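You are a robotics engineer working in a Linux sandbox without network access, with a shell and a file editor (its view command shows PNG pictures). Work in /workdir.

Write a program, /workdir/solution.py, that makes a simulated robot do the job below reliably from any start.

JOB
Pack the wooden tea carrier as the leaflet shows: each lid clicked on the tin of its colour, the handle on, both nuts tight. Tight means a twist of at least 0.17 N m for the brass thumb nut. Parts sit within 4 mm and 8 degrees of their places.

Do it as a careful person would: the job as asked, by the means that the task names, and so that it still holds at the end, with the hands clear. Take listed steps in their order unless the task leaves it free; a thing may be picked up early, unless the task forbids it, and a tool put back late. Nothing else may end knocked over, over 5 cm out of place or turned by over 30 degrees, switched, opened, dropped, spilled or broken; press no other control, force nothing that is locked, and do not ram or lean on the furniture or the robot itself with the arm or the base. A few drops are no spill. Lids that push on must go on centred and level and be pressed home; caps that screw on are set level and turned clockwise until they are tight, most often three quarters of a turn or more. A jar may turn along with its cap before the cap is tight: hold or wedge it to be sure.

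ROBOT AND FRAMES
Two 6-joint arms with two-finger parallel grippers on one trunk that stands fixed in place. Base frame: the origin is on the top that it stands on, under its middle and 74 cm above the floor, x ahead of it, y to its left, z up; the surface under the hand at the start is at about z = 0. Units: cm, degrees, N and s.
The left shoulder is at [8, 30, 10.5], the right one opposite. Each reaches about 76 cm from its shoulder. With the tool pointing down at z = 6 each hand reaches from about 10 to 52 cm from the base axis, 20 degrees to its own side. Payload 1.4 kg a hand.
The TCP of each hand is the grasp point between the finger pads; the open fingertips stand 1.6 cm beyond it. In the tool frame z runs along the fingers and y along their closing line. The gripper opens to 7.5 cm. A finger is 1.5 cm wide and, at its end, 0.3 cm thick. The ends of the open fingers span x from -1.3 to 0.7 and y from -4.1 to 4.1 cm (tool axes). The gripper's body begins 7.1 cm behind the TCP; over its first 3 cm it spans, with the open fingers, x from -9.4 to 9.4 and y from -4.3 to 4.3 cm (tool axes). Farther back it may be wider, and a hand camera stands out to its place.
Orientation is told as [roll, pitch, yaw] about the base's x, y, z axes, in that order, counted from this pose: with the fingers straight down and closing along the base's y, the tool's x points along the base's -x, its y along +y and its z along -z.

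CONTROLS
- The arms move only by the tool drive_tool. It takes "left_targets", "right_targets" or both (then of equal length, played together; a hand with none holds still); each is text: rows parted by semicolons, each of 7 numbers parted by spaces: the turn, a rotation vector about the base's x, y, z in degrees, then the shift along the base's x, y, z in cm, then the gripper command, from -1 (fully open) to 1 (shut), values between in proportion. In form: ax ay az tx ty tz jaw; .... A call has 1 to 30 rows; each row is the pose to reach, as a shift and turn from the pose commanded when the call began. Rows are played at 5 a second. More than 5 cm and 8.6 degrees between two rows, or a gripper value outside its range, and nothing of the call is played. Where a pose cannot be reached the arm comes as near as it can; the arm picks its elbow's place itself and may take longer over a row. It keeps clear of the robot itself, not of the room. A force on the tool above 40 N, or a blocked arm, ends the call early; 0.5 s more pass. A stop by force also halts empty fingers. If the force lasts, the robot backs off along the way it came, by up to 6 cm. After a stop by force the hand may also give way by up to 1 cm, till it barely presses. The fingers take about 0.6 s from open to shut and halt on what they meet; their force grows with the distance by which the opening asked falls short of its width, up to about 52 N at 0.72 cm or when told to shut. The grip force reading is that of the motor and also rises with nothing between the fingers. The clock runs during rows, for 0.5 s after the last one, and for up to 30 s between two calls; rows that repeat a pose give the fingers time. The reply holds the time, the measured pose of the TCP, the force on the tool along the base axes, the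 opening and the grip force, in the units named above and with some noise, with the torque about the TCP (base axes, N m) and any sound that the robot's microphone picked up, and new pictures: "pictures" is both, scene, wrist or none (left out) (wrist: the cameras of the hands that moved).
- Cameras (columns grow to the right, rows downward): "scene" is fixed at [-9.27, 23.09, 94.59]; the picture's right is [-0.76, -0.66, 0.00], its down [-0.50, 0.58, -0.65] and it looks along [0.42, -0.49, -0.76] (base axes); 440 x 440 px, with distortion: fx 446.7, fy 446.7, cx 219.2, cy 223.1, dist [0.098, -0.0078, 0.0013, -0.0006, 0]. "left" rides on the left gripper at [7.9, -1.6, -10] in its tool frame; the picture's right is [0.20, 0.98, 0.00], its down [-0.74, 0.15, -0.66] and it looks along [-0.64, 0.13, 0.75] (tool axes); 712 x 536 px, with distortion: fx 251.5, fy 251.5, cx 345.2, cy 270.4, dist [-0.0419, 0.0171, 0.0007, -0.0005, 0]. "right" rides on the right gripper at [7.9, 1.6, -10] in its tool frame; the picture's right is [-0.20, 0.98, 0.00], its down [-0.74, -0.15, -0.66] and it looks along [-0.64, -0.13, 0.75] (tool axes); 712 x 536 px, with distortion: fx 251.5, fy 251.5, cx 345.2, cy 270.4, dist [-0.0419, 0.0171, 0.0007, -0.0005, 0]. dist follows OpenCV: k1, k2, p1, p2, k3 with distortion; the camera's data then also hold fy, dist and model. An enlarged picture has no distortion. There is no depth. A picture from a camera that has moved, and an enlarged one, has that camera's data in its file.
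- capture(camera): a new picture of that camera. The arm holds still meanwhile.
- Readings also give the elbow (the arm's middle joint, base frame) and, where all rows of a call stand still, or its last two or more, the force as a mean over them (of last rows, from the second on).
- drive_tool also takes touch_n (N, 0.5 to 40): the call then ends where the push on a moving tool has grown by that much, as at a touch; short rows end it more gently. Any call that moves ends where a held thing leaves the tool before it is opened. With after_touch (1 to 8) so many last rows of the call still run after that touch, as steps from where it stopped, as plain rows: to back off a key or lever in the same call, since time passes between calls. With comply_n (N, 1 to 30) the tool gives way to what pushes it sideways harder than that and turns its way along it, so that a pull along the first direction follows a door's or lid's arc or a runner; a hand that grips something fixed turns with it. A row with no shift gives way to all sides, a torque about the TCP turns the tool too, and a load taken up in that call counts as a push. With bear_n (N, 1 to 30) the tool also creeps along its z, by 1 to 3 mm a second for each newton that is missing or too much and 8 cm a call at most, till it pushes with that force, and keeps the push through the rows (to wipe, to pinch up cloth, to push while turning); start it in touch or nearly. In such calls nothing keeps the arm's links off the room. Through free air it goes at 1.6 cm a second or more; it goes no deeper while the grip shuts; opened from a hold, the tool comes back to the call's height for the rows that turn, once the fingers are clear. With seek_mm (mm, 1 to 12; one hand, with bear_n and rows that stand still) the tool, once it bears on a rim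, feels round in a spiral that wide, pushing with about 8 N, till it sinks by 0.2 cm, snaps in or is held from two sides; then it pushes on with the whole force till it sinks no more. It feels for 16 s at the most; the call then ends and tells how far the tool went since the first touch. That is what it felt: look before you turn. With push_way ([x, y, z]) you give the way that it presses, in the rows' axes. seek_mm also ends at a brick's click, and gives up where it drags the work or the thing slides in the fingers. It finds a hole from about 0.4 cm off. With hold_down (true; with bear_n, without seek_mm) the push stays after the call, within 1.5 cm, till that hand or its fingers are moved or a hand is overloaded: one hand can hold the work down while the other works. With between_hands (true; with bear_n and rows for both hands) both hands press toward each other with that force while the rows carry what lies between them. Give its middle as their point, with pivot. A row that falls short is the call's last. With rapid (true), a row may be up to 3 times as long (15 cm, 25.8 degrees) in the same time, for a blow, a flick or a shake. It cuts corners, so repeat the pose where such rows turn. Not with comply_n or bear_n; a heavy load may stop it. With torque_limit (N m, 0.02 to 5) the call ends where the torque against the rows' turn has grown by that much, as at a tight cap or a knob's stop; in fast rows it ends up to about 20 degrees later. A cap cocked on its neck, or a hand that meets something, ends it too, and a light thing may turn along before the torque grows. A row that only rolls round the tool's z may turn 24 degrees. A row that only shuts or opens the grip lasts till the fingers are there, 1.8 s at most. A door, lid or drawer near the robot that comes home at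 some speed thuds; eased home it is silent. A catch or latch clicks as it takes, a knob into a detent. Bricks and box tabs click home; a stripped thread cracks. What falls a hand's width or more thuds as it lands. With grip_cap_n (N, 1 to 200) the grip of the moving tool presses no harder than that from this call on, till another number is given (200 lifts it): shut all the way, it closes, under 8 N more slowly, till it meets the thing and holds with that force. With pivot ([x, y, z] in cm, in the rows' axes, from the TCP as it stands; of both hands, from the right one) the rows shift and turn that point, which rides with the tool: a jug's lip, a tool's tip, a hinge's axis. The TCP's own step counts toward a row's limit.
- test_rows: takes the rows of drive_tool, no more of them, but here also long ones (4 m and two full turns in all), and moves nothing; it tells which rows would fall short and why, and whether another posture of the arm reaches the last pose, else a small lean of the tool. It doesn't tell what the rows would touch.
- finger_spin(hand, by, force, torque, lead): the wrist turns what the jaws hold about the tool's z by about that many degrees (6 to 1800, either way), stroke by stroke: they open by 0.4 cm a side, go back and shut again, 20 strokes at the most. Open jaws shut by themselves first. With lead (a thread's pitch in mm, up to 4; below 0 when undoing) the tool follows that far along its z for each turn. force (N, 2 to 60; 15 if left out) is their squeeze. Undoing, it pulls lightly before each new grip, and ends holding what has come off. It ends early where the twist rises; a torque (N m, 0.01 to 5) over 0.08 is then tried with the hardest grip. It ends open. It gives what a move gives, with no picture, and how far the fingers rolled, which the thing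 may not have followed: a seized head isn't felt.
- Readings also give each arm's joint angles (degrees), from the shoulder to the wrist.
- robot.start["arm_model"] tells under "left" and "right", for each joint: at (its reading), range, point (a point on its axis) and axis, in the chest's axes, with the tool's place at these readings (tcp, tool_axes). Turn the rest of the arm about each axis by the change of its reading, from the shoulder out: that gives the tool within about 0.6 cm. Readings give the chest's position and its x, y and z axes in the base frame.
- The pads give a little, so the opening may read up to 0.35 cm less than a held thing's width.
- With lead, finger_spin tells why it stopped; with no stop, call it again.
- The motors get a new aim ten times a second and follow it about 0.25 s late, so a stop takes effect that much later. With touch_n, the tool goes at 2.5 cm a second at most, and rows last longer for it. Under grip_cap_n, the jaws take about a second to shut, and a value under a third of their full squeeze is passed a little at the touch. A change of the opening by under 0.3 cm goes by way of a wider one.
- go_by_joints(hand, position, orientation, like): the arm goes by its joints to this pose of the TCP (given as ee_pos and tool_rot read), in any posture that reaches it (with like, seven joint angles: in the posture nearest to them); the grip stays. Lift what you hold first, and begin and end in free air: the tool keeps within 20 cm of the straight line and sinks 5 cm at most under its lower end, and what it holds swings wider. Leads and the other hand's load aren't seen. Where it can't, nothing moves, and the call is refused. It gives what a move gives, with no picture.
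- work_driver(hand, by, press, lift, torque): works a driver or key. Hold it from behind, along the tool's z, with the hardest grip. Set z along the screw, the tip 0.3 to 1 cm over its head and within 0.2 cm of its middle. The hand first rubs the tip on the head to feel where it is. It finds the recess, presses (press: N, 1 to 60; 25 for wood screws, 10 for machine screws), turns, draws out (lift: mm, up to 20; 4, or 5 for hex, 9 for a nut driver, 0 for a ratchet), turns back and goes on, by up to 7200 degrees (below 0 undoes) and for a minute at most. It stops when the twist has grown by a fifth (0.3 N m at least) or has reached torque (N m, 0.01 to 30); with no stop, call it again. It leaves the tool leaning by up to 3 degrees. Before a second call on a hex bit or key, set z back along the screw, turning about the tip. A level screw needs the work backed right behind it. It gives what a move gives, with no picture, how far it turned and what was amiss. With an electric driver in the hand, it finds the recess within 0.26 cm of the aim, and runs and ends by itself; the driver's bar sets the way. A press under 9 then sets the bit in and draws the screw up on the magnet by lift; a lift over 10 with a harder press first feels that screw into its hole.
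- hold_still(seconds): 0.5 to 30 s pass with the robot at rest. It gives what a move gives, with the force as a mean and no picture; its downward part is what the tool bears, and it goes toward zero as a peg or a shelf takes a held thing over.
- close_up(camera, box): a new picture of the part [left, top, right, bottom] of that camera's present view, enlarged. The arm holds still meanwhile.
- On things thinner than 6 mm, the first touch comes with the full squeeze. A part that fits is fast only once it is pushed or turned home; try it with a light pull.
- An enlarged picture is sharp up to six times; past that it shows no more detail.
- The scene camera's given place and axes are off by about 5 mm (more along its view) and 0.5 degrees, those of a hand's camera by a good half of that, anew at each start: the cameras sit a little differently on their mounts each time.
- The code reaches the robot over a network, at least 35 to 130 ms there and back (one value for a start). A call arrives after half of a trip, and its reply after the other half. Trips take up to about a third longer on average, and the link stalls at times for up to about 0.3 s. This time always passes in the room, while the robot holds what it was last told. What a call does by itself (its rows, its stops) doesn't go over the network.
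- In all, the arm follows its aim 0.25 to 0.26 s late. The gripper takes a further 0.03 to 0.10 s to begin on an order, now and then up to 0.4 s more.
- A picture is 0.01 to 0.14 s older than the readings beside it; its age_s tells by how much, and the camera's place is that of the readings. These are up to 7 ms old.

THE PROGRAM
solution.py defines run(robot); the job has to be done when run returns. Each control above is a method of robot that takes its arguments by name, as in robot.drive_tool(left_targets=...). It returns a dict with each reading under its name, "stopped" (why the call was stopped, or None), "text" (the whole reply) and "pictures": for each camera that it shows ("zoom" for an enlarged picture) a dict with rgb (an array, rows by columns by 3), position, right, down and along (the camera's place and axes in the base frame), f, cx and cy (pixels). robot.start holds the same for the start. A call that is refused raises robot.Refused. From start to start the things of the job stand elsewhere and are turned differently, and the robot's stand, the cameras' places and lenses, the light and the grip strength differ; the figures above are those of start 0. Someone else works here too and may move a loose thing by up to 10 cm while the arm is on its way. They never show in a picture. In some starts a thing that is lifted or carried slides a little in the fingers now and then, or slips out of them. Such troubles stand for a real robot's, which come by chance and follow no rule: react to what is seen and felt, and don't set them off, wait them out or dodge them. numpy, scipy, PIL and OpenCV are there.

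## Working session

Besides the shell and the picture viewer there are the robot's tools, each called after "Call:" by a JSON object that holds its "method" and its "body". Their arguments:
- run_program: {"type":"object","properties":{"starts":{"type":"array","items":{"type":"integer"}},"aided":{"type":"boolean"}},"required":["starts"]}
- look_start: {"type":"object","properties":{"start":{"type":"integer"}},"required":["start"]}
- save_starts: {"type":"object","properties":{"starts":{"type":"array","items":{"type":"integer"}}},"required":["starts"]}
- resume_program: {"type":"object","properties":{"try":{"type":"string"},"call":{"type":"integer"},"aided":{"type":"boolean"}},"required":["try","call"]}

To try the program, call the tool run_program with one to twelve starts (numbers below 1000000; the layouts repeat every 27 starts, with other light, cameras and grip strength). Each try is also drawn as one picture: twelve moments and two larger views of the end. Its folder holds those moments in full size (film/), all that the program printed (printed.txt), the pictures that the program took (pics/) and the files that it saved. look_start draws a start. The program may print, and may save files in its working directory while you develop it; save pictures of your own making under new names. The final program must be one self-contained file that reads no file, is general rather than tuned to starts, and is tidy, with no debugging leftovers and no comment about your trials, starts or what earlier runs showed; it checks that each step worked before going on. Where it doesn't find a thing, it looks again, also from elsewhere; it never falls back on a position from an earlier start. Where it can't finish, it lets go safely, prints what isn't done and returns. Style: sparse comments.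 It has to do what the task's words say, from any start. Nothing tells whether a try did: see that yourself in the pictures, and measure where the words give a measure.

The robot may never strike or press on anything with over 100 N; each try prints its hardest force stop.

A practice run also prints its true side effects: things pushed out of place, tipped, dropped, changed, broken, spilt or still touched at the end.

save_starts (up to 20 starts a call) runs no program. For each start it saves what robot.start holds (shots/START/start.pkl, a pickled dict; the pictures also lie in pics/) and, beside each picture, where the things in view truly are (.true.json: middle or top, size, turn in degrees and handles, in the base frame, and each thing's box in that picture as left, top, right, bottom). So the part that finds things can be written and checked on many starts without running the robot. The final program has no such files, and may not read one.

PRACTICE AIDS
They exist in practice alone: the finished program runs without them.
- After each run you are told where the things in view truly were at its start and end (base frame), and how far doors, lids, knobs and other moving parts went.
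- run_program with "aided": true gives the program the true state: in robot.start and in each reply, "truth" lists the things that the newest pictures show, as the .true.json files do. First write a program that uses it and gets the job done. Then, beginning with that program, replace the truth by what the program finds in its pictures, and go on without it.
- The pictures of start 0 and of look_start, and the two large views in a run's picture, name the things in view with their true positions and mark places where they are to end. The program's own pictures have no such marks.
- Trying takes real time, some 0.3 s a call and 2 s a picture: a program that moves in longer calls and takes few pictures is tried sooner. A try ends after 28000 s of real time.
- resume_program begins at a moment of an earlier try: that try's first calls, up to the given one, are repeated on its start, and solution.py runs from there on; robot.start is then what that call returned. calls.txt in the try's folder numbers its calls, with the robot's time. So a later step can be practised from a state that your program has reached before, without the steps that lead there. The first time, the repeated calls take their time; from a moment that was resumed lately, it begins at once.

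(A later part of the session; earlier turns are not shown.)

```bash
cd /workdir && ls && wc -l src/*.py && cat src/a_kin.py
```

```text
base0.py
build.py
carfit.pkl
dev.py
devtail.py
exp1.py
kin.py
kin2.py
lay.py
lg.py
mont.py
pics
prof.py
runs
shots
solution.py
src
start0
t1.py
t10.py
t11.py
t12.py
t13.py
t14.py
t2.py
t3.py
t4.py
t5.py
t6.py
t7.py
t8.py
t9.py
v
vis0.py
  208 src/a_kin.py
  194 src/b_view.py
  128 src/c_shapes.py
  115 src/d_cal.py
  176 src/e_find.py
  127 src/f_plan.py
   65 src/g_scene.py
   88 src/h_arm.py
  253 src/i_job.py
 1354 total
"""Packs the tea carrier with the right arm, guided by its hand camera. Units: cm, degrees, N."""
import itertools

import cv2
import numpy as np
from scipy.spatial.transform import Rotation

# ---------------------------------------------------------------- geometry

X, Y, Z = np.eye(3)


def turn(axis, degrees):
    a = np.radians(np.asarray(degrees, float))
    i, j = (axis + 1) % 3, (axis + 2) % 3
    R = np.zeros(a.shape + (3, 3))
    R[..., axis, axis] = 1
    R[..., i, i] = R[..., j, j] = np.cos(a)
    R[..., j, i], R[..., i, j] = np.sin(a), -np.sin(a)
    return R


def rot(vector):
    return Rotation.from_rotvec(vector, degrees=True).as_matrix()


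def rotvec(R):
    return Rotation.from_matrix(R).as_rotvec(degrees=True)


def pose(p=(0, 0, 0), R=np.eye(3)):
    p, R = np.asarray(p, float), np.asarray(R, float)
    T = np.zeros(np.broadcast_shapes(p.shape[:-1], R.shape[:-2]) + (4, 4))
    T[..., :3, :3], T[..., :3, 3], T[..., 3, 3] = R, p, 1
    return T


def inverse(T):
    return np.linalg.inv(T)


def apply(T, P):
    return np.asarray(P, float) @ np.swapaxes(T[..., :3, :3], -1, -2) + (T[..., None, :3, 3] if T.ndim > 2 else T[:3, 3])


def shifted(T, d):
    return pose(T[..., :3, 3] + d, T[..., :3, :3])


def nudged(T, twist):
    return pose(T[:3, 3] + twist[:3], rot(twist[3:]) @ T[:3, :3])


def difference(A, B):
    return np.r_[A[:3, 3] - B[:3, 3], rotvec(A[:3, :3] @ B[:3, :3].T)]


def norm(v):
    return np.linalg.norm(v, axis=-1)


def unit(v):
    return v / (norm(v)[..., None] + 1e-12)


def heading(v):
    return np.degrees(np.arctan2(v[..., 1], v[..., 0]))


def wrap(a):
    return (a + 180) % 360 - 180


def tilt(T):
    return np.degrees(np.arccos(np.clip(T[..., 2, 2], -1, 1)))


def upright(T):
    """The rotation that stands T's z axis up by the shortest way."""
    axis = np.cross(T[:3, 2], Z)
    return rot(unit(axis) * tilt(T))


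def ring(n):
    a = 2 * np.pi * (np.arange(n) + 0.5) / n
    return np.c_[np.cos(a), np.sin(a), np.zeros(n)]


# ---------------------------------------------------------------- the arm

DOWN = np.diag([-1.0, 1.0, -1.0])
ARM_AXIS = np.array([6.0, -30.0, 10.5])
SHOULDER, UPPER, FORE, WRIST, TOOL = 2.0, 26.4, np.array([24.5, 0, 6.0]), 7.4, np.array([4.4, 0, 16.63])
JOINT_LOW = np.array([-146.0, -86, 27, -86.5, 4, -116.5])
JOINT_HIGH = np.array([171.0, 116, 173, 87.3, 176, 116.5])

# The arm's errors: joint offsets, camera mount, tilt and height of the base, link lengths, sag.
OFFSET, MOUNT, BASE, LINKS, SAG = slice(0, 6), slice(6, 12), slice(12, 15), slice(15, 17), slice(17, 22)
ERROR_SPREAD = np.array([1e-3, 2, 2, 3, 3, 3, .3, .3, .3, .3, .3, .3, .8, .8, .8, .2, .2, .6, .6, .6, .3, .3])
NO_ERRORS = np.zeros(len(ERROR_SPREAD))
JOINT_PLAY = np.array([.12, .08, .1, .12, .12, .15])


def forward(q, errors=NO_ERRORS):
    q = np.asarray(q, float)
    upper = np.sin(np.radians(q[..., 1]))
    fore = np.sin(np.radians(q[..., 1] + q[..., 2] - 14))
    lean = np.sin(np.radians(q[..., 1] + q[..., 2] + q[..., 3]))
    side = np.sin(np.radians(q[..., 4] - 90))
    s, zero = errors[SAG], 0 * upper
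    q = q + errors[OFFSET] + np.stack([zero, s[0] * upper + s[1] * fore, s[2] * fore, s[3] * lean, s[4] * side, zero], -1)
    R = turn(0, errors[BASE][0]) @ turn(1, errors[BASE][1]) @ turn(2, q[..., 0])
    p = ARM_AXIS + errors[BASE][2] * Z + R @ (SHOULDER * X)
    R = R @ turn(1, q[..., 1])
    p = p + R @ ((UPPER + errors[LINKS][0]) * Z)
    R = R @ turn(1, q[..., 2] - 90)
    p = p + R @ (FORE + errors[LINKS][1] * X)
    R = R @ turn(1, q[..., 3] - 90)
    p = p - R @ (WRIST * Z)
    R = R @ turn(0, 90 - q[..., 4]) @ turn(2, -q[..., 5]) @ DOWN
    return pose(p + R @ TOOL, R)


def nominal_joints(T):
    R = T[..., :3, :3]
    w = T[..., :3, 3] - R @ TOOL - ARM_AXIS
    q1 = heading(w)
    L = turn(2, -q1) @ R
    side = np.degrees(np.arcsin(np.clip(L[..., 1, 2], -1, 1)))
    lean = np.degrees(np.arctan2(L[..., 0, 2], -L[..., 2, 2]))
    q6 = -heading((turn(0, -side) @ turn(1, lean) @ L @ DOWN)[..., 0])
    u = norm(w[..., :2]) - SHOULDER - WRIST * np.sin(np.radians(lean))
    v = w[..., 2] + WRIST * np.cos(np.radians(lean))
    fore = norm(FORE)
    bend = np.arccos(np.clip((u * u + v * v - UPPER ** 2 - fore ** 2) / (2 * UPPER * fore), -1, 1))
    q2 = np.degrees(np.arctan2(u, v) - np.arctan2(fore * np.sin(bend), UPPER + fore * np.cos(bend)))
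    q3 = np.degrees(bend + np.arctan2(FORE[2], FORE[0]))
    return np.stack([q1, q2, q3, 180 - lean - q2 - q3, 90 - side, q6], -1)


def joints_for(T, errors):
    """The joint readings at which the tool truly is at T."""
    q = nominal_joints(T)
    for _ in range(4):
        q = nominal_joints(T @ inverse(forward(q, errors)) @ forward(q))
    return q


def joint_room(q):
    return np.minimum(q - JOINT_LOW, JOINT_HIGH - q).min(-1)


def hand_pose(p, yaw, lean=0.0):
    return pose(p, turn(2, yaw) @ turn(1, -np.asarray(lean, float)) @ DOWN)


# ---------------------------------------------------------------- the hand

# Sections of a finger: z, least x, thickness beyond the closing face.
FINGER = np.array([[1.6, -0.45, 0.3], [0.8, -1.3, 0.45], [-1.2, -3.0, 0.9], [-3.2, -5.3, 1.95],
                   [-4.2, -6.9, 2.5], [-5.0, -9.4, 3.1], [-7.0, -9.4, 3.1]])
FINGER_FRONT = 0.7
FULL_OPENING = 7.5


def finger_corners(width, side):
    return np.array([[x, side * (width / 2 + y), z] for z, back, thick in FINGER
                     for x in (back, FINGER_FRONT) for y in (0, thick)])


def box_corners(low, high):
    return np.array(list(itertools.product(*zip(low, high))), float)




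def box_points(low, high, spacing):
    """Points on the faces of a box."""
    axes = [np.linspace(a, b, int(np.ceil((b - a) / spacing)) + 1) for a, b in zip(low, high)]
    P = np.array(list(itertools.product(*axes)))
    return P[((P == low) | (P == high))[:, np.array(low) != high].any(1)]


FINGER_SKIN = np.concatenate([
    box_points((np.interp(-z, -FINGER[:, 0], FINGER[:, 1]), 0, z),
               (FINGER_FRONT, np.interp(-z, -FINGER[:, 0], FINGER[:, 2]), z), 0.75)
    for z in np.arange(1.6, -7, -0.6)])
BODY_SKIN = np.concatenate([box_points((-9.4, -4.3, -9.4), (0.9, 4.3, -6.9), 1.3),
                            box_points((6.4, 0.1, -11.6), (9.4, 3.1, -8.6), 1.0),
                            box_points((0.9, 0, -11), (6.4, 2, -9.6), 1.5)])
LINK_RADIUS = 3.8


def hand_skin(width):
    finger = FINGER_SKIN + Y * width / 2
    return np.concatenate([finger, finger * [1, -1, 1], BODY_SKIN])


def link_points(q, tool):
    """Points along the middle of the upper arm, the forearm and the wrist."""
    out = turn(2, q[:, 0]) @ X
    a, b = np.radians(q[:, 1:2]), np.radians(q[:, 1:2] + q[:, 2:3] - 90)
    shoulder = ARM_AXIS + SHOULDER * out
    elbow = shoulder + UPPER * (np.sin(a) * out + np.cos(a) * Z)
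    wrist = elbow + (FORE[0] * np.cos(b) + FORE[2] * np.sin(b)) * out + (FORE[2] * np.cos(b) - FORE[0] * np.sin(b)) * Z
    hub, neck = np.swapaxes(apply(tool, [-TOOL, (-TOOL[0], 0, -12)]), 0, 1)
    spans = ((shoulder, elbow, 10), (elbow, wrist, 10), (wrist, hub, 3), (hub, neck, 2))
    return np.stack([a + (b - a) * (i + 1) / n for a, b, n in spans for i in range(n)], 1)
```

```bash
cd /workdir && cat src/b_view.py src/c_shapes.py
```

```text
# ---------------------------------------------------------------- pictures

class View:
    """A picture with the true pose of its camera as far as it is known."""

    def __init__(self, picture, mount, width):
        self.rgb = np.ascontiguousarray(picture["rgb"])
        self.f, self.centre = picture["f"], np.array([picture["cx"], picture["cy"]])
        self.dist = picture.get("dist", [0] * 5)
        self.mount, self.width = mount, width
        self.q = nominal_joints(camera_pose(picture) @ inverse(mount))
        self.number = picture.get("number")  #DBG
        self.smooth = cv2.GaussianBlur(self.rgb.astype(np.float32), (0, 0), 0.7)
        self.size = np.array(self.rgb.shape[1::-1])
        self.white = None
        self.place(NO_ERRORS)

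    def camera_at(self, errors, play=0.0):
        return forward(self.q + play, errors) @ nudged(self.mount, errors[MOUNT])

    def place(self, errors):
        self.tool, self.camera = forward(self.q, errors), self.camera_at(errors)
        self.covered = None
        return self

    @property
    def eye(self):
        return self.camera[:3, 3]

    def project(self, P):
        C = (P - self.eye) @ self.camera[:3, :3]
        depth = np.maximum(C[..., 2], 1e-3)
        x, y = np.clip(C[..., 0] / depth, -9, 9), np.clip(C[..., 1] / depth, -9, 9)
        k1, k2, p1, p2 = self.dist[:4]
        r2 = np.minimum(x * x + y * y, 4)
        gain = 1 + k1 * r2 + k2 * r2 * r2
        uv = np.stack([x * gain + 2 * p1 * x * y + p2 * (r2 + 2 * x * x),
                       y * gain + 2 * p2 * x * y + p1 * (r2 + 2 * y * y)], -1)
        return np.where(C[..., 2:] > 0.5, uv * self.f + self.centre, -1e4)

    def sample(self, image, uv):
        flat = uv.reshape(-1, uv.shape[-2] if uv.ndim > 2 else 1, 2).astype(np.float32)
        parts = [cv2.remap(image, flat[i:i + 30000], None, cv2.INTER_LINEAR, borderMode=cv2.BORDER_REPLICATE)
                 for i in range(0, len(flat), 30000)]
        return np.concatenate(parts).reshape(uv.shape[:-1] + image.shape[2:])

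    def hand_mask(self):
        if self.covered is None:
            mask = np.zeros(self.rgb.shape[:2], np.uint8)
            bodies = [box_corners((-9.4, -4.5, -9.4), (0.9, 4.5, -6.2)), box_corners((-7.3, -2.9, -14), (-1.5, 2.9, -9))]
            for side in (-1, 1):
                corners = finger_corners(self.width, side)
                bodies += [corners[i:i + 8] for i in range(0, len(corners) - 4, 4)]
            for body in bodies:
                uv = self.project(apply(self.tool, body))
                cv2.fillConvexPoly(mask, cv2.convexHull(uv[uv[:, 0] > -9e3].round().astype(np.int32)), 1)
            gap = cv2.distanceTransform(1 - mask, cv2.DIST_L2, 3)
            self.covered = (gap < 0.018 * self.f).astype(np.float32)
        return self.covered

    def shows(self, P, border=3):
        uv = self.project(P)
        inside = ((uv > border) & (uv < self.size - 1 - border)).all(-1)
        return inside & (self.sample(self.hand_mask(), uv) < 0.5)

    def find_edges(self, P, tangent, sign, reach):
        """For each model point the nearby picture edge: offset along the normal, the normal, the contrast."""
        uv = self.project(P)
        along = unit(self.project(P + 0.02 * tangent) - uv)
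        normal = np.c_[-along[:, 1], along[:, 0]]
        step = max(0.5, reach / 10)
        s = np.arange(-reach - 2 * step, reach + 2.01 * step, step)
        image = self.smooth if step <= 0.8 else cv2.GaussianBlur(self.smooth, (0, 0), 0.7 * step)
        line = uv[:, None] + s[None, :, None] * normal[:, None]
        left, middle, right = (self.sample(image, line + k * along[:, None]) for k in (-1.2, 0, 1.2))
        profile = (left + middle + right) / 3
        change = profile[:, 2:] - profile[:, :-2]
        grey = change @ np.float32([0.4, 0.4, 0.2])
        colour = norm(change - grey[..., None])
        slope = np.where(sign[:, None] == 0, np.hypot(grey, 0.8 * colour), grey * sign[:, None])
        level = profile[:, 2:-2].mean(-1) + 25
        peak = (slope[:, 1:-1] >= slope[:, :-2]) & (slope[:, 1:-1] >= slope[:, 2:])
        peak &= norm(right - left)[:, 2:-2] / 2.4 < 0.6 * norm(change)[:, 1:-1] / (2 * step)
        contrast = np.where(peak, slope[:, 1:-1], 0) / level
        score = np.sqrt(np.maximum(contrast, 0)) * np.exp(-0.5 * (s[2:-2] / (0.8 * reach)) ** 2)
        rows, i = np.arange(len(P)), score.argmax(1)
        a, b, c = slope[rows, i], slope[rows, i + 1], slope[rows, i + 2]
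        offset = s[i + 2] + step * np.clip(0.5 * (a - c) / np.minimum(a - 2 * b + c, -1e-6), -1, 1)
        return offset, normal, contrast[rows, i]

    def plane(self, grid, z):
        """The picture as seen straight down on the level z, and where that is valid."""
        uv = cv2.resize(self.project(grid.knots + z * Z).astype(np.float32), grid.size, interpolation=cv2.INTER_LINEAR)
        valid = cv2.remap(1 - self.hand_mask(), uv, None, cv2.INTER_NEAREST)
        return cv2.remap(self.smooth, uv, None, cv2.INTER_LINEAR, borderMode=cv2.BORDER_REPLICATE), valid

    def table_colour(self):
        if self.white is None:
            image, valid = self.plane(Grid(self.eye[:2] - 35, self.eye[:2] + 35, 1.0), 0)
            self.white = np.percentile(image[valid > 0] if valid.any() else self.smooth.reshape(-1, 3), 70, axis=0) + 3
        return self.white


class Grid:
    def __init__(self, low, high, cell):
        self.low, self.cell = np.array(low, float), cell
        count = np.ceil((high - self.low) / (4 * cell)).astype(int)
        self.size = tuple(4 * count)
        self.knots = self.at(np.stack(np.meshgrid(*map(np.arange, count)), -1) * 4 + 1.5)
        self.points = self.at(np.stack(np.meshgrid(*map(np.arange, self.size)), -1))

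    def at(self, index):
        return np.concatenate([self.low + self.cell * index, 0 * index[..., :1]], -1)

    def offsets(self, radius):
        n = int(radius / self.cell) + 1
        return np.stack(np.meshgrid(*[np.arange(-n, n + 1) * self.cell] * 2), -1)


def convolve(image, kernel):
    return cv2.filter2D(np.float32(image), -1, np.float32(kernel), borderType=cv2.BORDER_CONSTANT)


def camera_pose(picture):
    u, _, v = np.linalg.svd(np.array([picture["right"], picture["down"], picture["along"]]).T)
    return pose(picture["position"], u @ v)


class Fit:
    """Fits the edges of a shape to pictures, from a first pose and its covariance."""

    def __init__(self, views, shape, start, cov, reach, blockers=(), seed=None):
        self.pose = start if seed is None else seed
        prior = np.linalg.inv(cov)
        self.support, self.count, self.info = 0.0, 0, np.zeros((6, 6))
        while True:
            finest = True
            rows = []
            for view in views:
                scale = view.f / norm(self.pose[:3, 3] - view.eye)
                least = 1.6 + view.f / 600
                finest &= reach * scale <= least
                rows.append(self.measure(view, shape, max(least, reach * scale), blockers))
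            J, offset, weight, scale, found = (np.concatenate(r) for r in zip(*rows))
            if found.sum() < 8:
                self.support = 0.0
                break
            gap, step = difference(self.pose, start), np.zeros(6)
            for shrink in (1.0, 0.7, 0.5, 0.35, 0.35):
                miss = (offset - J @ step) / (shrink * scale)
                w = found * weight / (1 + miss ** 2) ** 2 / (0.5 * scale) ** 2 * min(1.0, 150 / found.sum())
                self.info = J.T @ (w[:, None] * J)
                step = np.linalg.solve(self.info + prior, J.T @ (w * offset) - prior @ gap)
            self.pose = nudged(self.pose, step)
            good = found & (abs(offset - J @ step) < 0.45 * scale)
            self.count, self.support = good.sum(), (good * weight).sum() / weight.sum()
            if finest and (reach < 0.02 or abs(J @ step).mean() < 0.15):
                break
            reach *= 0.62
        self.cov = np.linalg.inv(self.info + prior)
        gap = difference(self.pose, start)
        self.surprise = np.sqrt(gap @ prior @ gap)

    def measure(self, view, shape, reach, blockers):
        P, tangent, sign, weight = shape.edges(apply(inverse(self.pose), view.eye))
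        P, tangent = apply(self.pose, P), tangent @ self.pose[:3, :3].T
        keep = view.shows(P) & ~hidden(P, view.eye, blockers) if len(P) else []
        if np.sum(keep) == 0:
            return np.zeros((0, 6)), np.zeros(0), np.zeros(0), np.zeros(0), np.zeros(0, bool)
        P, tangent, sign, weight = P[keep], tangent[keep], sign[keep], weight[keep]
        offset, normal, contrast = view.find_edges(P, tangent, sign, reach)
        uv = view.project(P)
        G = np.stack([((view.project(P + 0.01 * e) - uv) * normal).sum(1) * 100 for e in (X, Y, Z)], 1)
        J = np.c_[G, np.radians(np.cross(P - self.pose[:3, 3], G))]
        return J, offset, weight, np.full(len(P), reach), contrast > 0.012


def hidden(P, eye, blockers):
    out = np.zeros(len(P), bool)
    for shape, T in blockers:
        back = inverse(T)
        out |= shape.hides(apply(back, P), apply(back, eye), 0.12)
    return out


def spread(*sigmas):
    return np.diag(np.square(np.array(sigmas, float)))


def edge_set(parts):
    parts = [(P, np.broadcast_to(t, P.shape), np.full(len(P), s), np.full(len(P), w)) for P, t, s, w in parts]
    return tuple(np.concatenate(column) for column in zip(*parts))


# ---------------------------------------------------------------- the parts

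class Round:
    """A turned part. Its outline runs from the foot up as (r, z, weight of a line seen there)."""

    def __init__(self, outline, sides=1.0, foot=1.0, shoulder=None):
        self.outline = np.array(outline, float)
        self.sides, self.foot = sides, foot
        self.radius, self.height = self.outline[:, 0].max(), self.outline[-1, 1]
        self.reach = np.hypot(self.radius, self.height)
        self.columns = [(self.radius, shoulder or self.height)]
        if shoulder:
            self.columns.append((self.outline[self.outline[:, 1] > shoulder, 0].max(), self.height))

    def radius_at(self, z):
        return np.interp(z, self.outline[:, 1], self.outline[:, 0])

    def hides(self, P, eye, margin):
        z = np.linspace(0, self.height, int(self.height / 0.25) + 2)
        ray = eye - P
        share = (z - P[:, 2:]) / np.where(abs(ray[:, 2:]) < 1e-6, 1e-6, ray[:, 2:])
        r = norm(P[:, None, :2] + share[..., None] * ray[:, None, :2])
        return ((share > 0.004) & (share < 1) & (r < self.radius_at(z) + margin)).any(1)

    def edges(self, eye):
        r, z, line = self.outline.T
        normals = np.r_[[[0, -1]], unit(np.c_[np.diff(z), -np.diff(r)]), [[0, 1]]]
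        u = ring(max(24, int(28 * self.radius)))
        parts = []
        for i in range(len(r)):
            P = r[i] * u + z[i] * Z
            below, above = (((n[0] * u + n[1] * Z) * (eye - P)).sum(1) > 0 for n in normals[i:i + 2])
            parts.append((P[below != above], np.cross(Z, u)[below != above], 0, self.foot if z[i] < 0.3 else 1.0))
            if line[i]:
                parts.append((P[below & above], np.cross(Z, u)[below & above], 0, line[i]))
        for i, (out, up) in enumerate(normals[1:-1]):
            cosine = (r[i] - up / max(out, 1e-6) * (eye[2] - z[i])) / max(norm(eye[:2]), 1e-6)
            n = int(np.hypot(r[i + 1] - r[i], z[i + 1] - z[i]) / 0.25)
            if abs(cosine) < 1 and n:
                for side in (-1, 1):
                    d = turn(2, heading(eye) + side * np.degrees(np.arccos(cosine))) @ X
                    a, b = r[i] * d + z[i] * Z, r[i + 1] * d + z[i + 1] * Z
                    parts.append((a + (np.arange(n)[:, None] + 0.5) / n * (b - a), unit(b - a), 0, self.sides))
        edges = edge_set(parts)
        seen = ~self.hides(edges[0], eye, -0.04)
        return tuple(e[seen] for e in edges)

    def distance(self, P):
        r, z = np.hypot(P[..., 0], P[..., 1]), P[..., 2]
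        return np.min([corner_gap(r - radius, np.maximum(-z, z - top)) for radius, top in self.columns], 0)

    def skin(self):
        return np.concatenate([radius * ring(20) + z * Z for radius, top in self.columns
                               for z in np.linspace(0, top, int(top / 1.2) + 2)] + [self.radius / 2 * ring(6)])


def corner_gap(a, b):
    return np.hypot(np.maximum(a, 0), np.maximum(b, 0)) + np.minimum(np.maximum(a, b), 0)


def line_points(a, b, spacing=0.35):
    n = max(2, int(norm(b - a) / spacing))
    return a + (np.arange(n)[:, None] + 0.5) / n * (b - a)


class Board:
    """A rectangular board with round pockets (x, y, r); shade is 1 if it is darker than all around it, else 0."""

    def __init__(self, length, width, height, pockets, floor, shade):
        self.half, self.height = np.array([length / 2, width / 2]), height
        self.pockets, self.floor, self.shade = np.array(pockets), floor, shade
        self.radius = self.reach = norm(self.half)

    def hides(self, P, eye, margin):
        out = np.zeros(len(P), bool)
        for z in (0, self.height / 2, self.height):
            share = (z - P[:, 2:]) / (eye[2] - P[:, 2:])
            out |= (share[:, 0] > 0.004) & (abs(P[:, :2] + share * (eye - P)[:, :2]) < self.half + margin).all(1)
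        return out

    def edges(self, eye):
        parts, top = [], self.height * Z
        corners = np.c_[np.array([[1, 1], [-1, 1], [-1, -1], [1, -1]]) * self.half, np.zeros(4)]
        for a, b in zip(corners, np.roll(corners, -1, 0)):
            along = unit(b - a)
            facing = (eye - a) @ np.cross(along, Z) / eye[2]
            if facing < 0:
                parts.append((line_points(a, b) + top, along, self.shade, 1.0))
            elif facing > 0.2:
                parts += [(line_points(a, b) + top, along, -self.shade, 0.3),
                          (line_points(a, b), along, self.shade, 0.1 if self.shade else 0.6)]
        for x, y, r in self.pockets:
            u = ring(int(20 * r) + 16)
            rim, tangent = [x, y, self.height] + r * u, np.cross(Z, u)
            ray = rim - eye
            facing = (ray * u).sum(1) / -ray[:, 2]
            seen = (facing > 0.2) | (self.floor == 0)
            parts.append((rim[seen], tangent[seen], 1, 1.0))
            foot = rim - (self.height - self.floor) * Z
            through = foot + (eye - foot) * (self.height - self.floor) / (eye[2] - self.floor)
            seen = (facing > 0.25) & (norm(through[:, :2] - [x, y]) < r - 0.3)
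            parts.append((foot[seen], tangent[seen], -1, 0.5))
        return edge_set(parts)

    def distance(self, P):
        flat = corner_gap(abs(P[..., 0]) - self.half[0], abs(P[..., 1]) - self.half[1])
        return corner_gap(flat, np.maximum(-P[..., 2], P[..., 2] - self.height))

    def skin(self):
        return box_points((*-self.half, 0), (*self.half, self.height), 0.8)


PITCH, ROW, POST_X, DECK, POCKET_FLOOR = 6.2, 4.1, 9.3, 2.5, 0.72
GLASS_SEATS = [(i * PITCH, j * ROW) for i in (-2, -1, 0) for j in (-1, 1)]
TIN_SEATS = {"red": (PITCH, -ROW), "green": (2 * PITCH, -ROW), "blue": (PITCH, ROW), "yellow": (2 * PITCH, ROW)}
INFUSER_SEAT = (-PITCH / 2, 0)
CARRIER = Board(31.6, 14.8, DECK, [(*s, 2.036) for s in GLASS_SEATS] + [(*s, 2.435) for s in TIN_SEATS.values()]
                + [(*INFUSER_SEAT, 1.341)], POCKET_FLOOR, shade=1)
POST = Round([(0.61, DECK, 0), (0.61, 10.7, 0.5), (0.29, 10.71, 0), (0.29, 12.75, 0), (0.19, 12.85, 0.3)],
             foot=0, shoulder=10.7)
GLASS = Round([(1.75, 0, 0), (1.89, 0.25, 0), (1.935, 1.6, 0), (1.71, 4.1, 0), (2.0, 5.8, 0), (2.26, 7.03, 1),
               (2.35, 7.63, 1)], sides=0.6, foot=0.6)
TIN = Round([(2.35, 0, 0), (2.35, 5.0, 1), (2.25, 5.01, 0), (2.24, 5.55, 0), (2.17, 5.7, 0.6)])
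LID = Round([(2.6, 0, 0), (2.6, 1.04, 0.3), (2.5, 1.19, 0.3)])
INFUSER = Round([(1.26, 0, 0), (1.26, 5.52, 0.6), (0.98, 5.8, 0), (0.69, 5.81, 1), (0.69, 7.62, 0), (0.55, 7.78, 0)],
                shoulder=5.8)
NUT = Round([(1.23, 0, 0), (1.22, 1.05, 0.4), (1.04, 1.31, 0.6)])
BAR = Board(21.6, 2.4, 1.3, [(-POST_X, 0, 0.38), (POST_X, 0, 0.38)], 0, shade=0)
```

```bash
cd /workdir && cat src/d_cal.py src/e_find.py
```

```text
# ---------------------------------------------------------------- calibration

TABLE = (np.array([-14.0, -94.0]), np.array([74.0, 22.0]))


class Calibration:
    """Kalman filter over the arm's errors and the carrier's place, fed with views of the carrier."""

    def __init__(self, place=(0.0, 0.0, 0.0)):
        self.state = np.r_[NO_ERRORS, place]
        self.cov = spread(*ERROR_SPREAD, 2, 2, 6)

    @property
    def errors(self):
        return self.state[:-3]

    @property
    def carrier(self):
        return carrier_pose(self.state[-3:])

    def loosen(self, shift, spin):
        self.cov[-3:, -3:] += spread(shift, shift, spin)

    def sensitivity(self, view, state):
        """How the carrier would appear in the view for this state, and how that changes with state and joint play."""
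        def appears(s, play=0.0):
            return view.camera @ inverse(view.camera_at(s[:-3], play)) @ carrier_pose(s[-3:])

        T = appears(state)
        J = np.array([difference(appears(state + d), T) for d in 0.01 * np.eye(len(state))]).T * 100
        K = np.array([difference(appears(state, d), T) for d in np.diag(JOINT_PLAY)]).T
        return T, J, K @ K.T + spread(.02, .02, .02, .03, .03, .03)

    def match(self, view, blockers=(), seeds=1):
        view.place(self.errors)
        T, J, noise = self.sensitivity(view, self.state)
        cov = J @ self.cov @ J.T + noise
        reach = np.clip(3 * np.sqrt(np.trace(cov[:3, :3])), 0.5, 1.5)
        starts = [np.zeros(6)] + list(np.random.default_rng(0).multivariate_normal(np.zeros(6), cov, seeds - 1))
        blockers = list(blockers) + posts(T)
        return max((Fit([view], CARRIER, T, 4 * cov, reach, blockers, nudged(T, s)) for s in starts),
                   key=lambda fit: fit.support)

    def learn(self, view, fit):
        state = self.state
        for _ in range(3):
            T, J, noise = self.sensitivity(view, state)
            noise = noise + fit.cov
            gain = self.cov @ J.T @ np.linalg.inv(J @ self.cov @ J.T + noise)
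            state = self.state + gain @ (difference(fit.pose, T) + J @ (state - self.state))
        keep = np.eye(len(state)) - gain @ J
        self.state, self.cov = state, keep @ self.cov @ keep.T + gain @ noise @ gain.T


def carrier_pose(place):
    return pose([place[0], place[1], 0], turn(2, place[2]))


def posts(carrier):
    return [(POST, carrier @ pose([x, 0, 0])) for x in (-POST_X, POST_X)]


def guess_board(views, board, is_wood, others=()):
    """The place (x, y, yaw up to a half turn) where a wooden rectangle fits the views best."""
    grid = Grid(*TABLE, 0.5)
    total, seen = 0, 0
    for view in views:
        image, valid = view.plane(grid, board.height)
        wood = is_wood(*np.moveaxis((image + 3) / view.table_colour(), -1, 0))
        total, seen = total + valid * np.where(wood, 1.0, -1.0), seen + valid
    evidence = total / np.maximum(seen, 1)
    for shape, T in others:
        evidence[shape.distance(apply(inverse(T), grid.points + Z)) < 0.5] = -1
    offsets, best = grid.offsets(norm(board.half) + 2), (-np.inf,)
    for yaw in range(0, 180, 3):
        gap = (abs(offsets @ turn(2, yaw)[:2, :2]) - board.half).max(-1)
        score = convolve(evidence, np.where(gap < 0, 1.0, -0.5 * (gap < 2)))
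        best = max(best, (score.max(), *grid.points.reshape(-1, 3)[score.argmax(), :2], yaw))
    return np.array(best[1:], float)


def dark_wood(r, g, b):
    return (g < 0.55) & (r > 1.02 * g) & (r < 2.2 * g) & (b > 0.55 * g)


def light_wood(r, g, b):
    return (r > 1.12 * g) & (r < 1.6 * g) & (b > 0.55 * g) & (b < 0.92 * g)


def calibrate(views):
    """Finds the carrier in the views and learns the arm's errors from it; None if it isn't there."""
    place = guess_board(views, CARRIER, dark_wood)
    outline = apply(carrier_pose(place), [(x, y, DECK) for x, y, _ in CARRIER.pockets])
    views = sorted(views, key=lambda v: -v.shows(outline).sum() + norm(v.eye - outline.mean(0)) / 20)
    tries = []
    for first in views[:3]:
        for flip in (0, 180):
            cal = Calibration(place + [0, 0, flip])
            fit = cal.match(first, seeds=6)
            tries.append((fit.support, fit.count, cal, first, fit))
        support, count, cal, view, fit = max(tries, key=lambda t: t[0])
        if support > 0.8 and count > 150:
            break
    if support < 0.65:
        return None
    cal.learn(view.place(cal.errors), fit)
    for _ in range(2):
        for other in [v for v in views if v is not view]:
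            fit = cal.match(other, seeds=2)
            if fit.support > 0.65 and fit.count > 80:
                cal.learn(other, fit)
                views.remove(other)
    return cal




# ---------------------------------------------------------------- finding things

HUES = {"red": 29, "yellow": 79, "green": 157, "blue": -117}


class Kind:
    """How one kind of part is recognised and held."""

    def __init__(self, name, shape, circle, wall, top, width, height, pad, force):
        self.name, self.shape = name, shape
        self.circle, self.wall, self.top = circle, wall, top
        self.width, self.height, self.pad, self.force = width, height, np.array(pad), force


KINDS = {kind.name: kind for kind in (
    Kind("infuser", INFUSER, (0.69, 7.3), (6.6, 7.1), 0.5, 2.5, 5.1, (-0.1, 0, 0), 20),
    Kind("glass", GLASS, (2.3, 7.5), (7.35,), 0, 4.7, 7.0, (-0.1, 0, 0), 18),
    Kind("tin", TIN, (2.2, 5.6), (0.8, 1.3, 4.2, 4.6), 0, 4.7, 4.7, (-0.1, 0, 0), 25),
    Kind("lid", LID, (2.55, 1.0), (0.6,), 2.4, 5.2, 0.6, (0.05, 0, 1.15), 30),
    Kind("handle", BAR, None, (), 0, 2.4, 0.7, (0, 0, 1.1), 35),
    Kind("nut", NUT, (1.17, 1.0), (0.4, 0.8), 1.0, 2.45, 0.75, (0, 0, 1.1), 25))}


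def ring_peaks(views, grid, radius, z):
    """Places where the views agree on a level circle of this size and height, the best first."""
    field = np.zeros((3,) + grid.size[::-1], np.float32)
    for view in views:
        image, valid = view.plane(grid, z)
        xx, yy, xy = gradients(image)
        distance = cv2.resize(np.float32(norm(grid.knots + z * Z - view.eye)), grid.size)
        weight = cv2.erode(valid, None) * np.minimum(1, 28 / distance) ** 3 * max(view.eye[2] - z, 1) / distance
        edge = weight / (xx + yy + 0.03 ** 2)
        field += np.stack([weight, edge * (xx - yy), edge * 2 * xy])
    offsets = grid.offsets(radius + 0.6)
    band, angle = np.exp(-0.5 * ((norm(offsets) - radius) / 0.15) ** 2), 2 * np.radians(heading(offsets))
    seen, a, b = (convolve(f, k * band / band.sum()) for f, k in zip(field, (1, np.cos(angle), np.sin(angle))))
    score = (a + b) / (seen + 0.15)
    peak = (score >= cv2.dilate(score, np.ones((9, 9)))) & (score > 0.15)
    return grid.points[peak][np.argsort(-score[peak])]


def gradients(image):
    level = 8 * (cv2.transform(image, np.full((1, 3), 1 / 3)) + 25)
    gx, gy = cv2.Sobel(image, cv2.CV_32F, 1, 0), cv2.Sobel(image, cv2.CV_32F, 0, 1)
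    return [cv2.transform(a * b, np.ones((1, 3))) / level ** 2 for a, b in ((gx, gx), (gy, gy), (gx, gy))]


def tints(view, kind, T):
    """Log colours on a round part's wall and top, against the table's."""
    u, shape = ring(24), kind.shape
    eye = apply(inverse(T), view.eye)
    P = [shape.radius_at(z) * u + z * Z for z in kind.wall]
    P = [p[(unit(eye - p) * u).sum(1) > 0.2] for p in P]
    P = apply(T, np.concatenate(P + [share * kind.top * u + shape.height * Z for share in (0.4, 0.8) if kind.top]))
    if len(P) == 0:
        return np.zeros((0, 3))
    return np.log((view.sample(view.smooth, view.project(P)) + 3) / view.table_colour())[view.shows(P)]


def chroma(logs):
    return np.stack([logs[..., 0] - logs[..., 1], (logs[..., 0] + logs[..., 1]) / 2 - logs[..., 2]], -1)


def colour_name(logs, kind):
    if len(logs) < 6:
        return None
    if kind.name == "infuser":
        return "black" if np.percentile(logs.mean(1), 35) < -0.7 else None
    c = chroma(logs)
    c = np.median(c[norm(c) >= np.median(norm(c))], 0)
    return min(HUES, key=lambda name: abs(wrap(heading(c) - HUES[name]))) if norm(c) > 0.17 else None


def standing(shift, spin=0.01):
    return spread(shift, shift, 0.1, 0.3, 0.3, spin)


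def examine(views, kind, T, shift=0.3, blockers=()):
    """Fits a part near T in the views that show it best: support, pose and colour."""
    skin = apply(T, kind.shape.skin()[::3])
    shares = [np.mean(view.shows(skin) & ~hidden(skin, view.eye, blockers)) for view in views]
    order = sorted(range(len(views)), key=lambda i: -shares[i] ** 3 / norm(views[i].eye - T[:3, 3]))
    views = [views[i] for i in order[:3] if shares[i] > 0.4]
    if not views:
        return 0.0, T, None
    cov = standing(shift, 0.01 if kind.circle else 3)
    fits = [Fit([view], kind.shape, T, cov, 0.2 + shift, blockers) for view in views]
    support = np.array([fit.support for fit in fits])
    weight = support ** 6 / np.array([norm(view.eye - T[:3, 3]) for view in views]) ** 2 + 1e-12
    twist = weight @ np.array([difference(fit.pose, T) for fit in fits]) / weight.sum()
    logs = [tints(view, kind, fit.pose) for view, fit in zip(views, fits) if kind.circle]
    return (np.sort(support)[-2:].mean(), nudged(T, twist * [1, 1, 0, 0, 0, 1]),
            colour_name(np.concatenate(logs), kind) if logs else None)


def point_cloud(views):
    """Points triangulated from features that two views share."""
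    rays, looks, points = [], [], [np.zeros((0, 3))]
    for view in views:
        grey = cv2.cvtColor(view.rgb, cv2.COLOR_RGB2GRAY)
        keys, look = cv2.SIFT_create(1200, contrastThreshold=0.02).detectAndCompute(grey, np.uint8(view.hand_mask() < 0.5))
        K = np.array([[view.f, 0, view.centre[0]], [0, view.f, view.centre[1]], [0, 0, 1]])
        xy = cv2.undistortPoints(np.float32([key.pt for key in keys])[:, None] - 0.25, K, np.float64(view.dist))[:, 0]
        rays.append(unit(np.c_[xy, np.ones(len(xy))] @ view.camera[:3, :3].T))
        looks.append(unit(np.sqrt(look)))
    for i, j in itertools.combinations(range(len(views)), 2):
        base = views[j].eye - views[i].eye
        like = np.where(abs(unit(np.cross(base, rays[i])) @ rays[j].T) < 0.012, looks[i] @ looks[j].T, 0)
        partner = like.argmax(1)
        good = (like.max(1) > 0.88) & (like.argmax(0)[partner] == np.arange(len(like)))
        a, b = rays[i][good], rays[j][partner[good]]
        cosine = (a * b).sum(1)
        depth = (a @ base - cosine * (b @ base)) / (1 - cosine ** 2 + 1e-9)
        points.append((views[i].eye + depth[:, None] * a)[(depth > 20) & (depth < 80) & (cosine < 0.992)])
    return np.concatenate(points)


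class Wall:
    reach = np.inf

    def __init__(self, point, normal):
        self.point, self.normal = np.array(point, float), np.array(normal, float)

    def distance(self, P):
        return (P - self.point) @ self.normal

    def hides(self, P, eye, margin):
        return np.zeros(len(P), bool)


def find_leaflet(views):
    """The plane of the leaflet that leans at the back of the table, or None."""
    P = point_cloud(views)
    P = P[(P[:, 2] > 3) & (norm(P[:, :2] - ARM_AXIS[:2]) > 35)]
    if len(P) < 40:
        return None
    a, b, c = P[np.random.default_rng(0).integers(len(P), size=(3, 600))]
    normals = unit(np.cross(b - a, c - a))
    near = (abs(P @ normals.T - (a * normals).sum(1)) < 0.6) & (abs(normals[:, 2]) < 0.7) & (norm(normals) > 0.5)
    inside = near[:, near.sum(0).argmax()]
    for _ in range(3):
        middle = P[inside].mean(0)
        normal = np.linalg.svd(P[inside] - middle, full_matrices=False)[2][2]
        inside = abs((P - middle) @ normal) < 0.7
    normal *= np.sign((ARM_AXIS - middle) @ normal)
    return Wall(middle + 0.3 * normal, normal) if inside.sum() >= 40 else None


class Clutter:
    """Whatever lies on the table besides the known things: places where no view shows bare table."""
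    reach, height = np.inf, 3.0

    def __init__(self, views, known):
        self.grid = grid = Grid(*TABLE, 0.4)
        bare = np.zeros(grid.size[::-1], bool)
        for view in views:
            image, valid = view.plane(grid, 0)
            logs = np.log((image + 3) / view.table_colour())
            xx, yy, _ = gradients(image)
            plain = (valid > 0) & (xx + yy < 0.045 ** 2) & (norm(chroma(logs)) < 0.13) & (logs[..., 1] > -0.9)
            plain &= norm(grid.points - view.eye) < 2.6 * view.eye[2]
            bare |= cv2.morphologyEx(np.uint8(plain), cv2.MORPH_OPEN, np.ones((6, 6))) > 0
        for shape, T in known:
            if np.isfinite(shape.reach):
                bare |= shape.distance(apply(inverse(T), grid.points + shape.height / 2 * Z)) < 2.2
        taken = cv2.morphologyEx(np.uint8(~bare), cv2.MORPH_OPEN, np.ones((5, 5)))
        self.gap = cv2.distanceTransform(1 - taken, cv2.DIST_L2, 5) * grid.cell

    def distance(self, P):
        index = np.clip(((P[..., :2] - self.grid.low) / self.grid.cell).round().astype(int), 0, np.array(self.grid.size) - 1)
        return corner_gap(self.gap[index[..., 1], index[..., 0]], P[..., 2] - self.height)

    def hides(self, P, eye, margin):
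        return np.zeros(len(P), bool)
```

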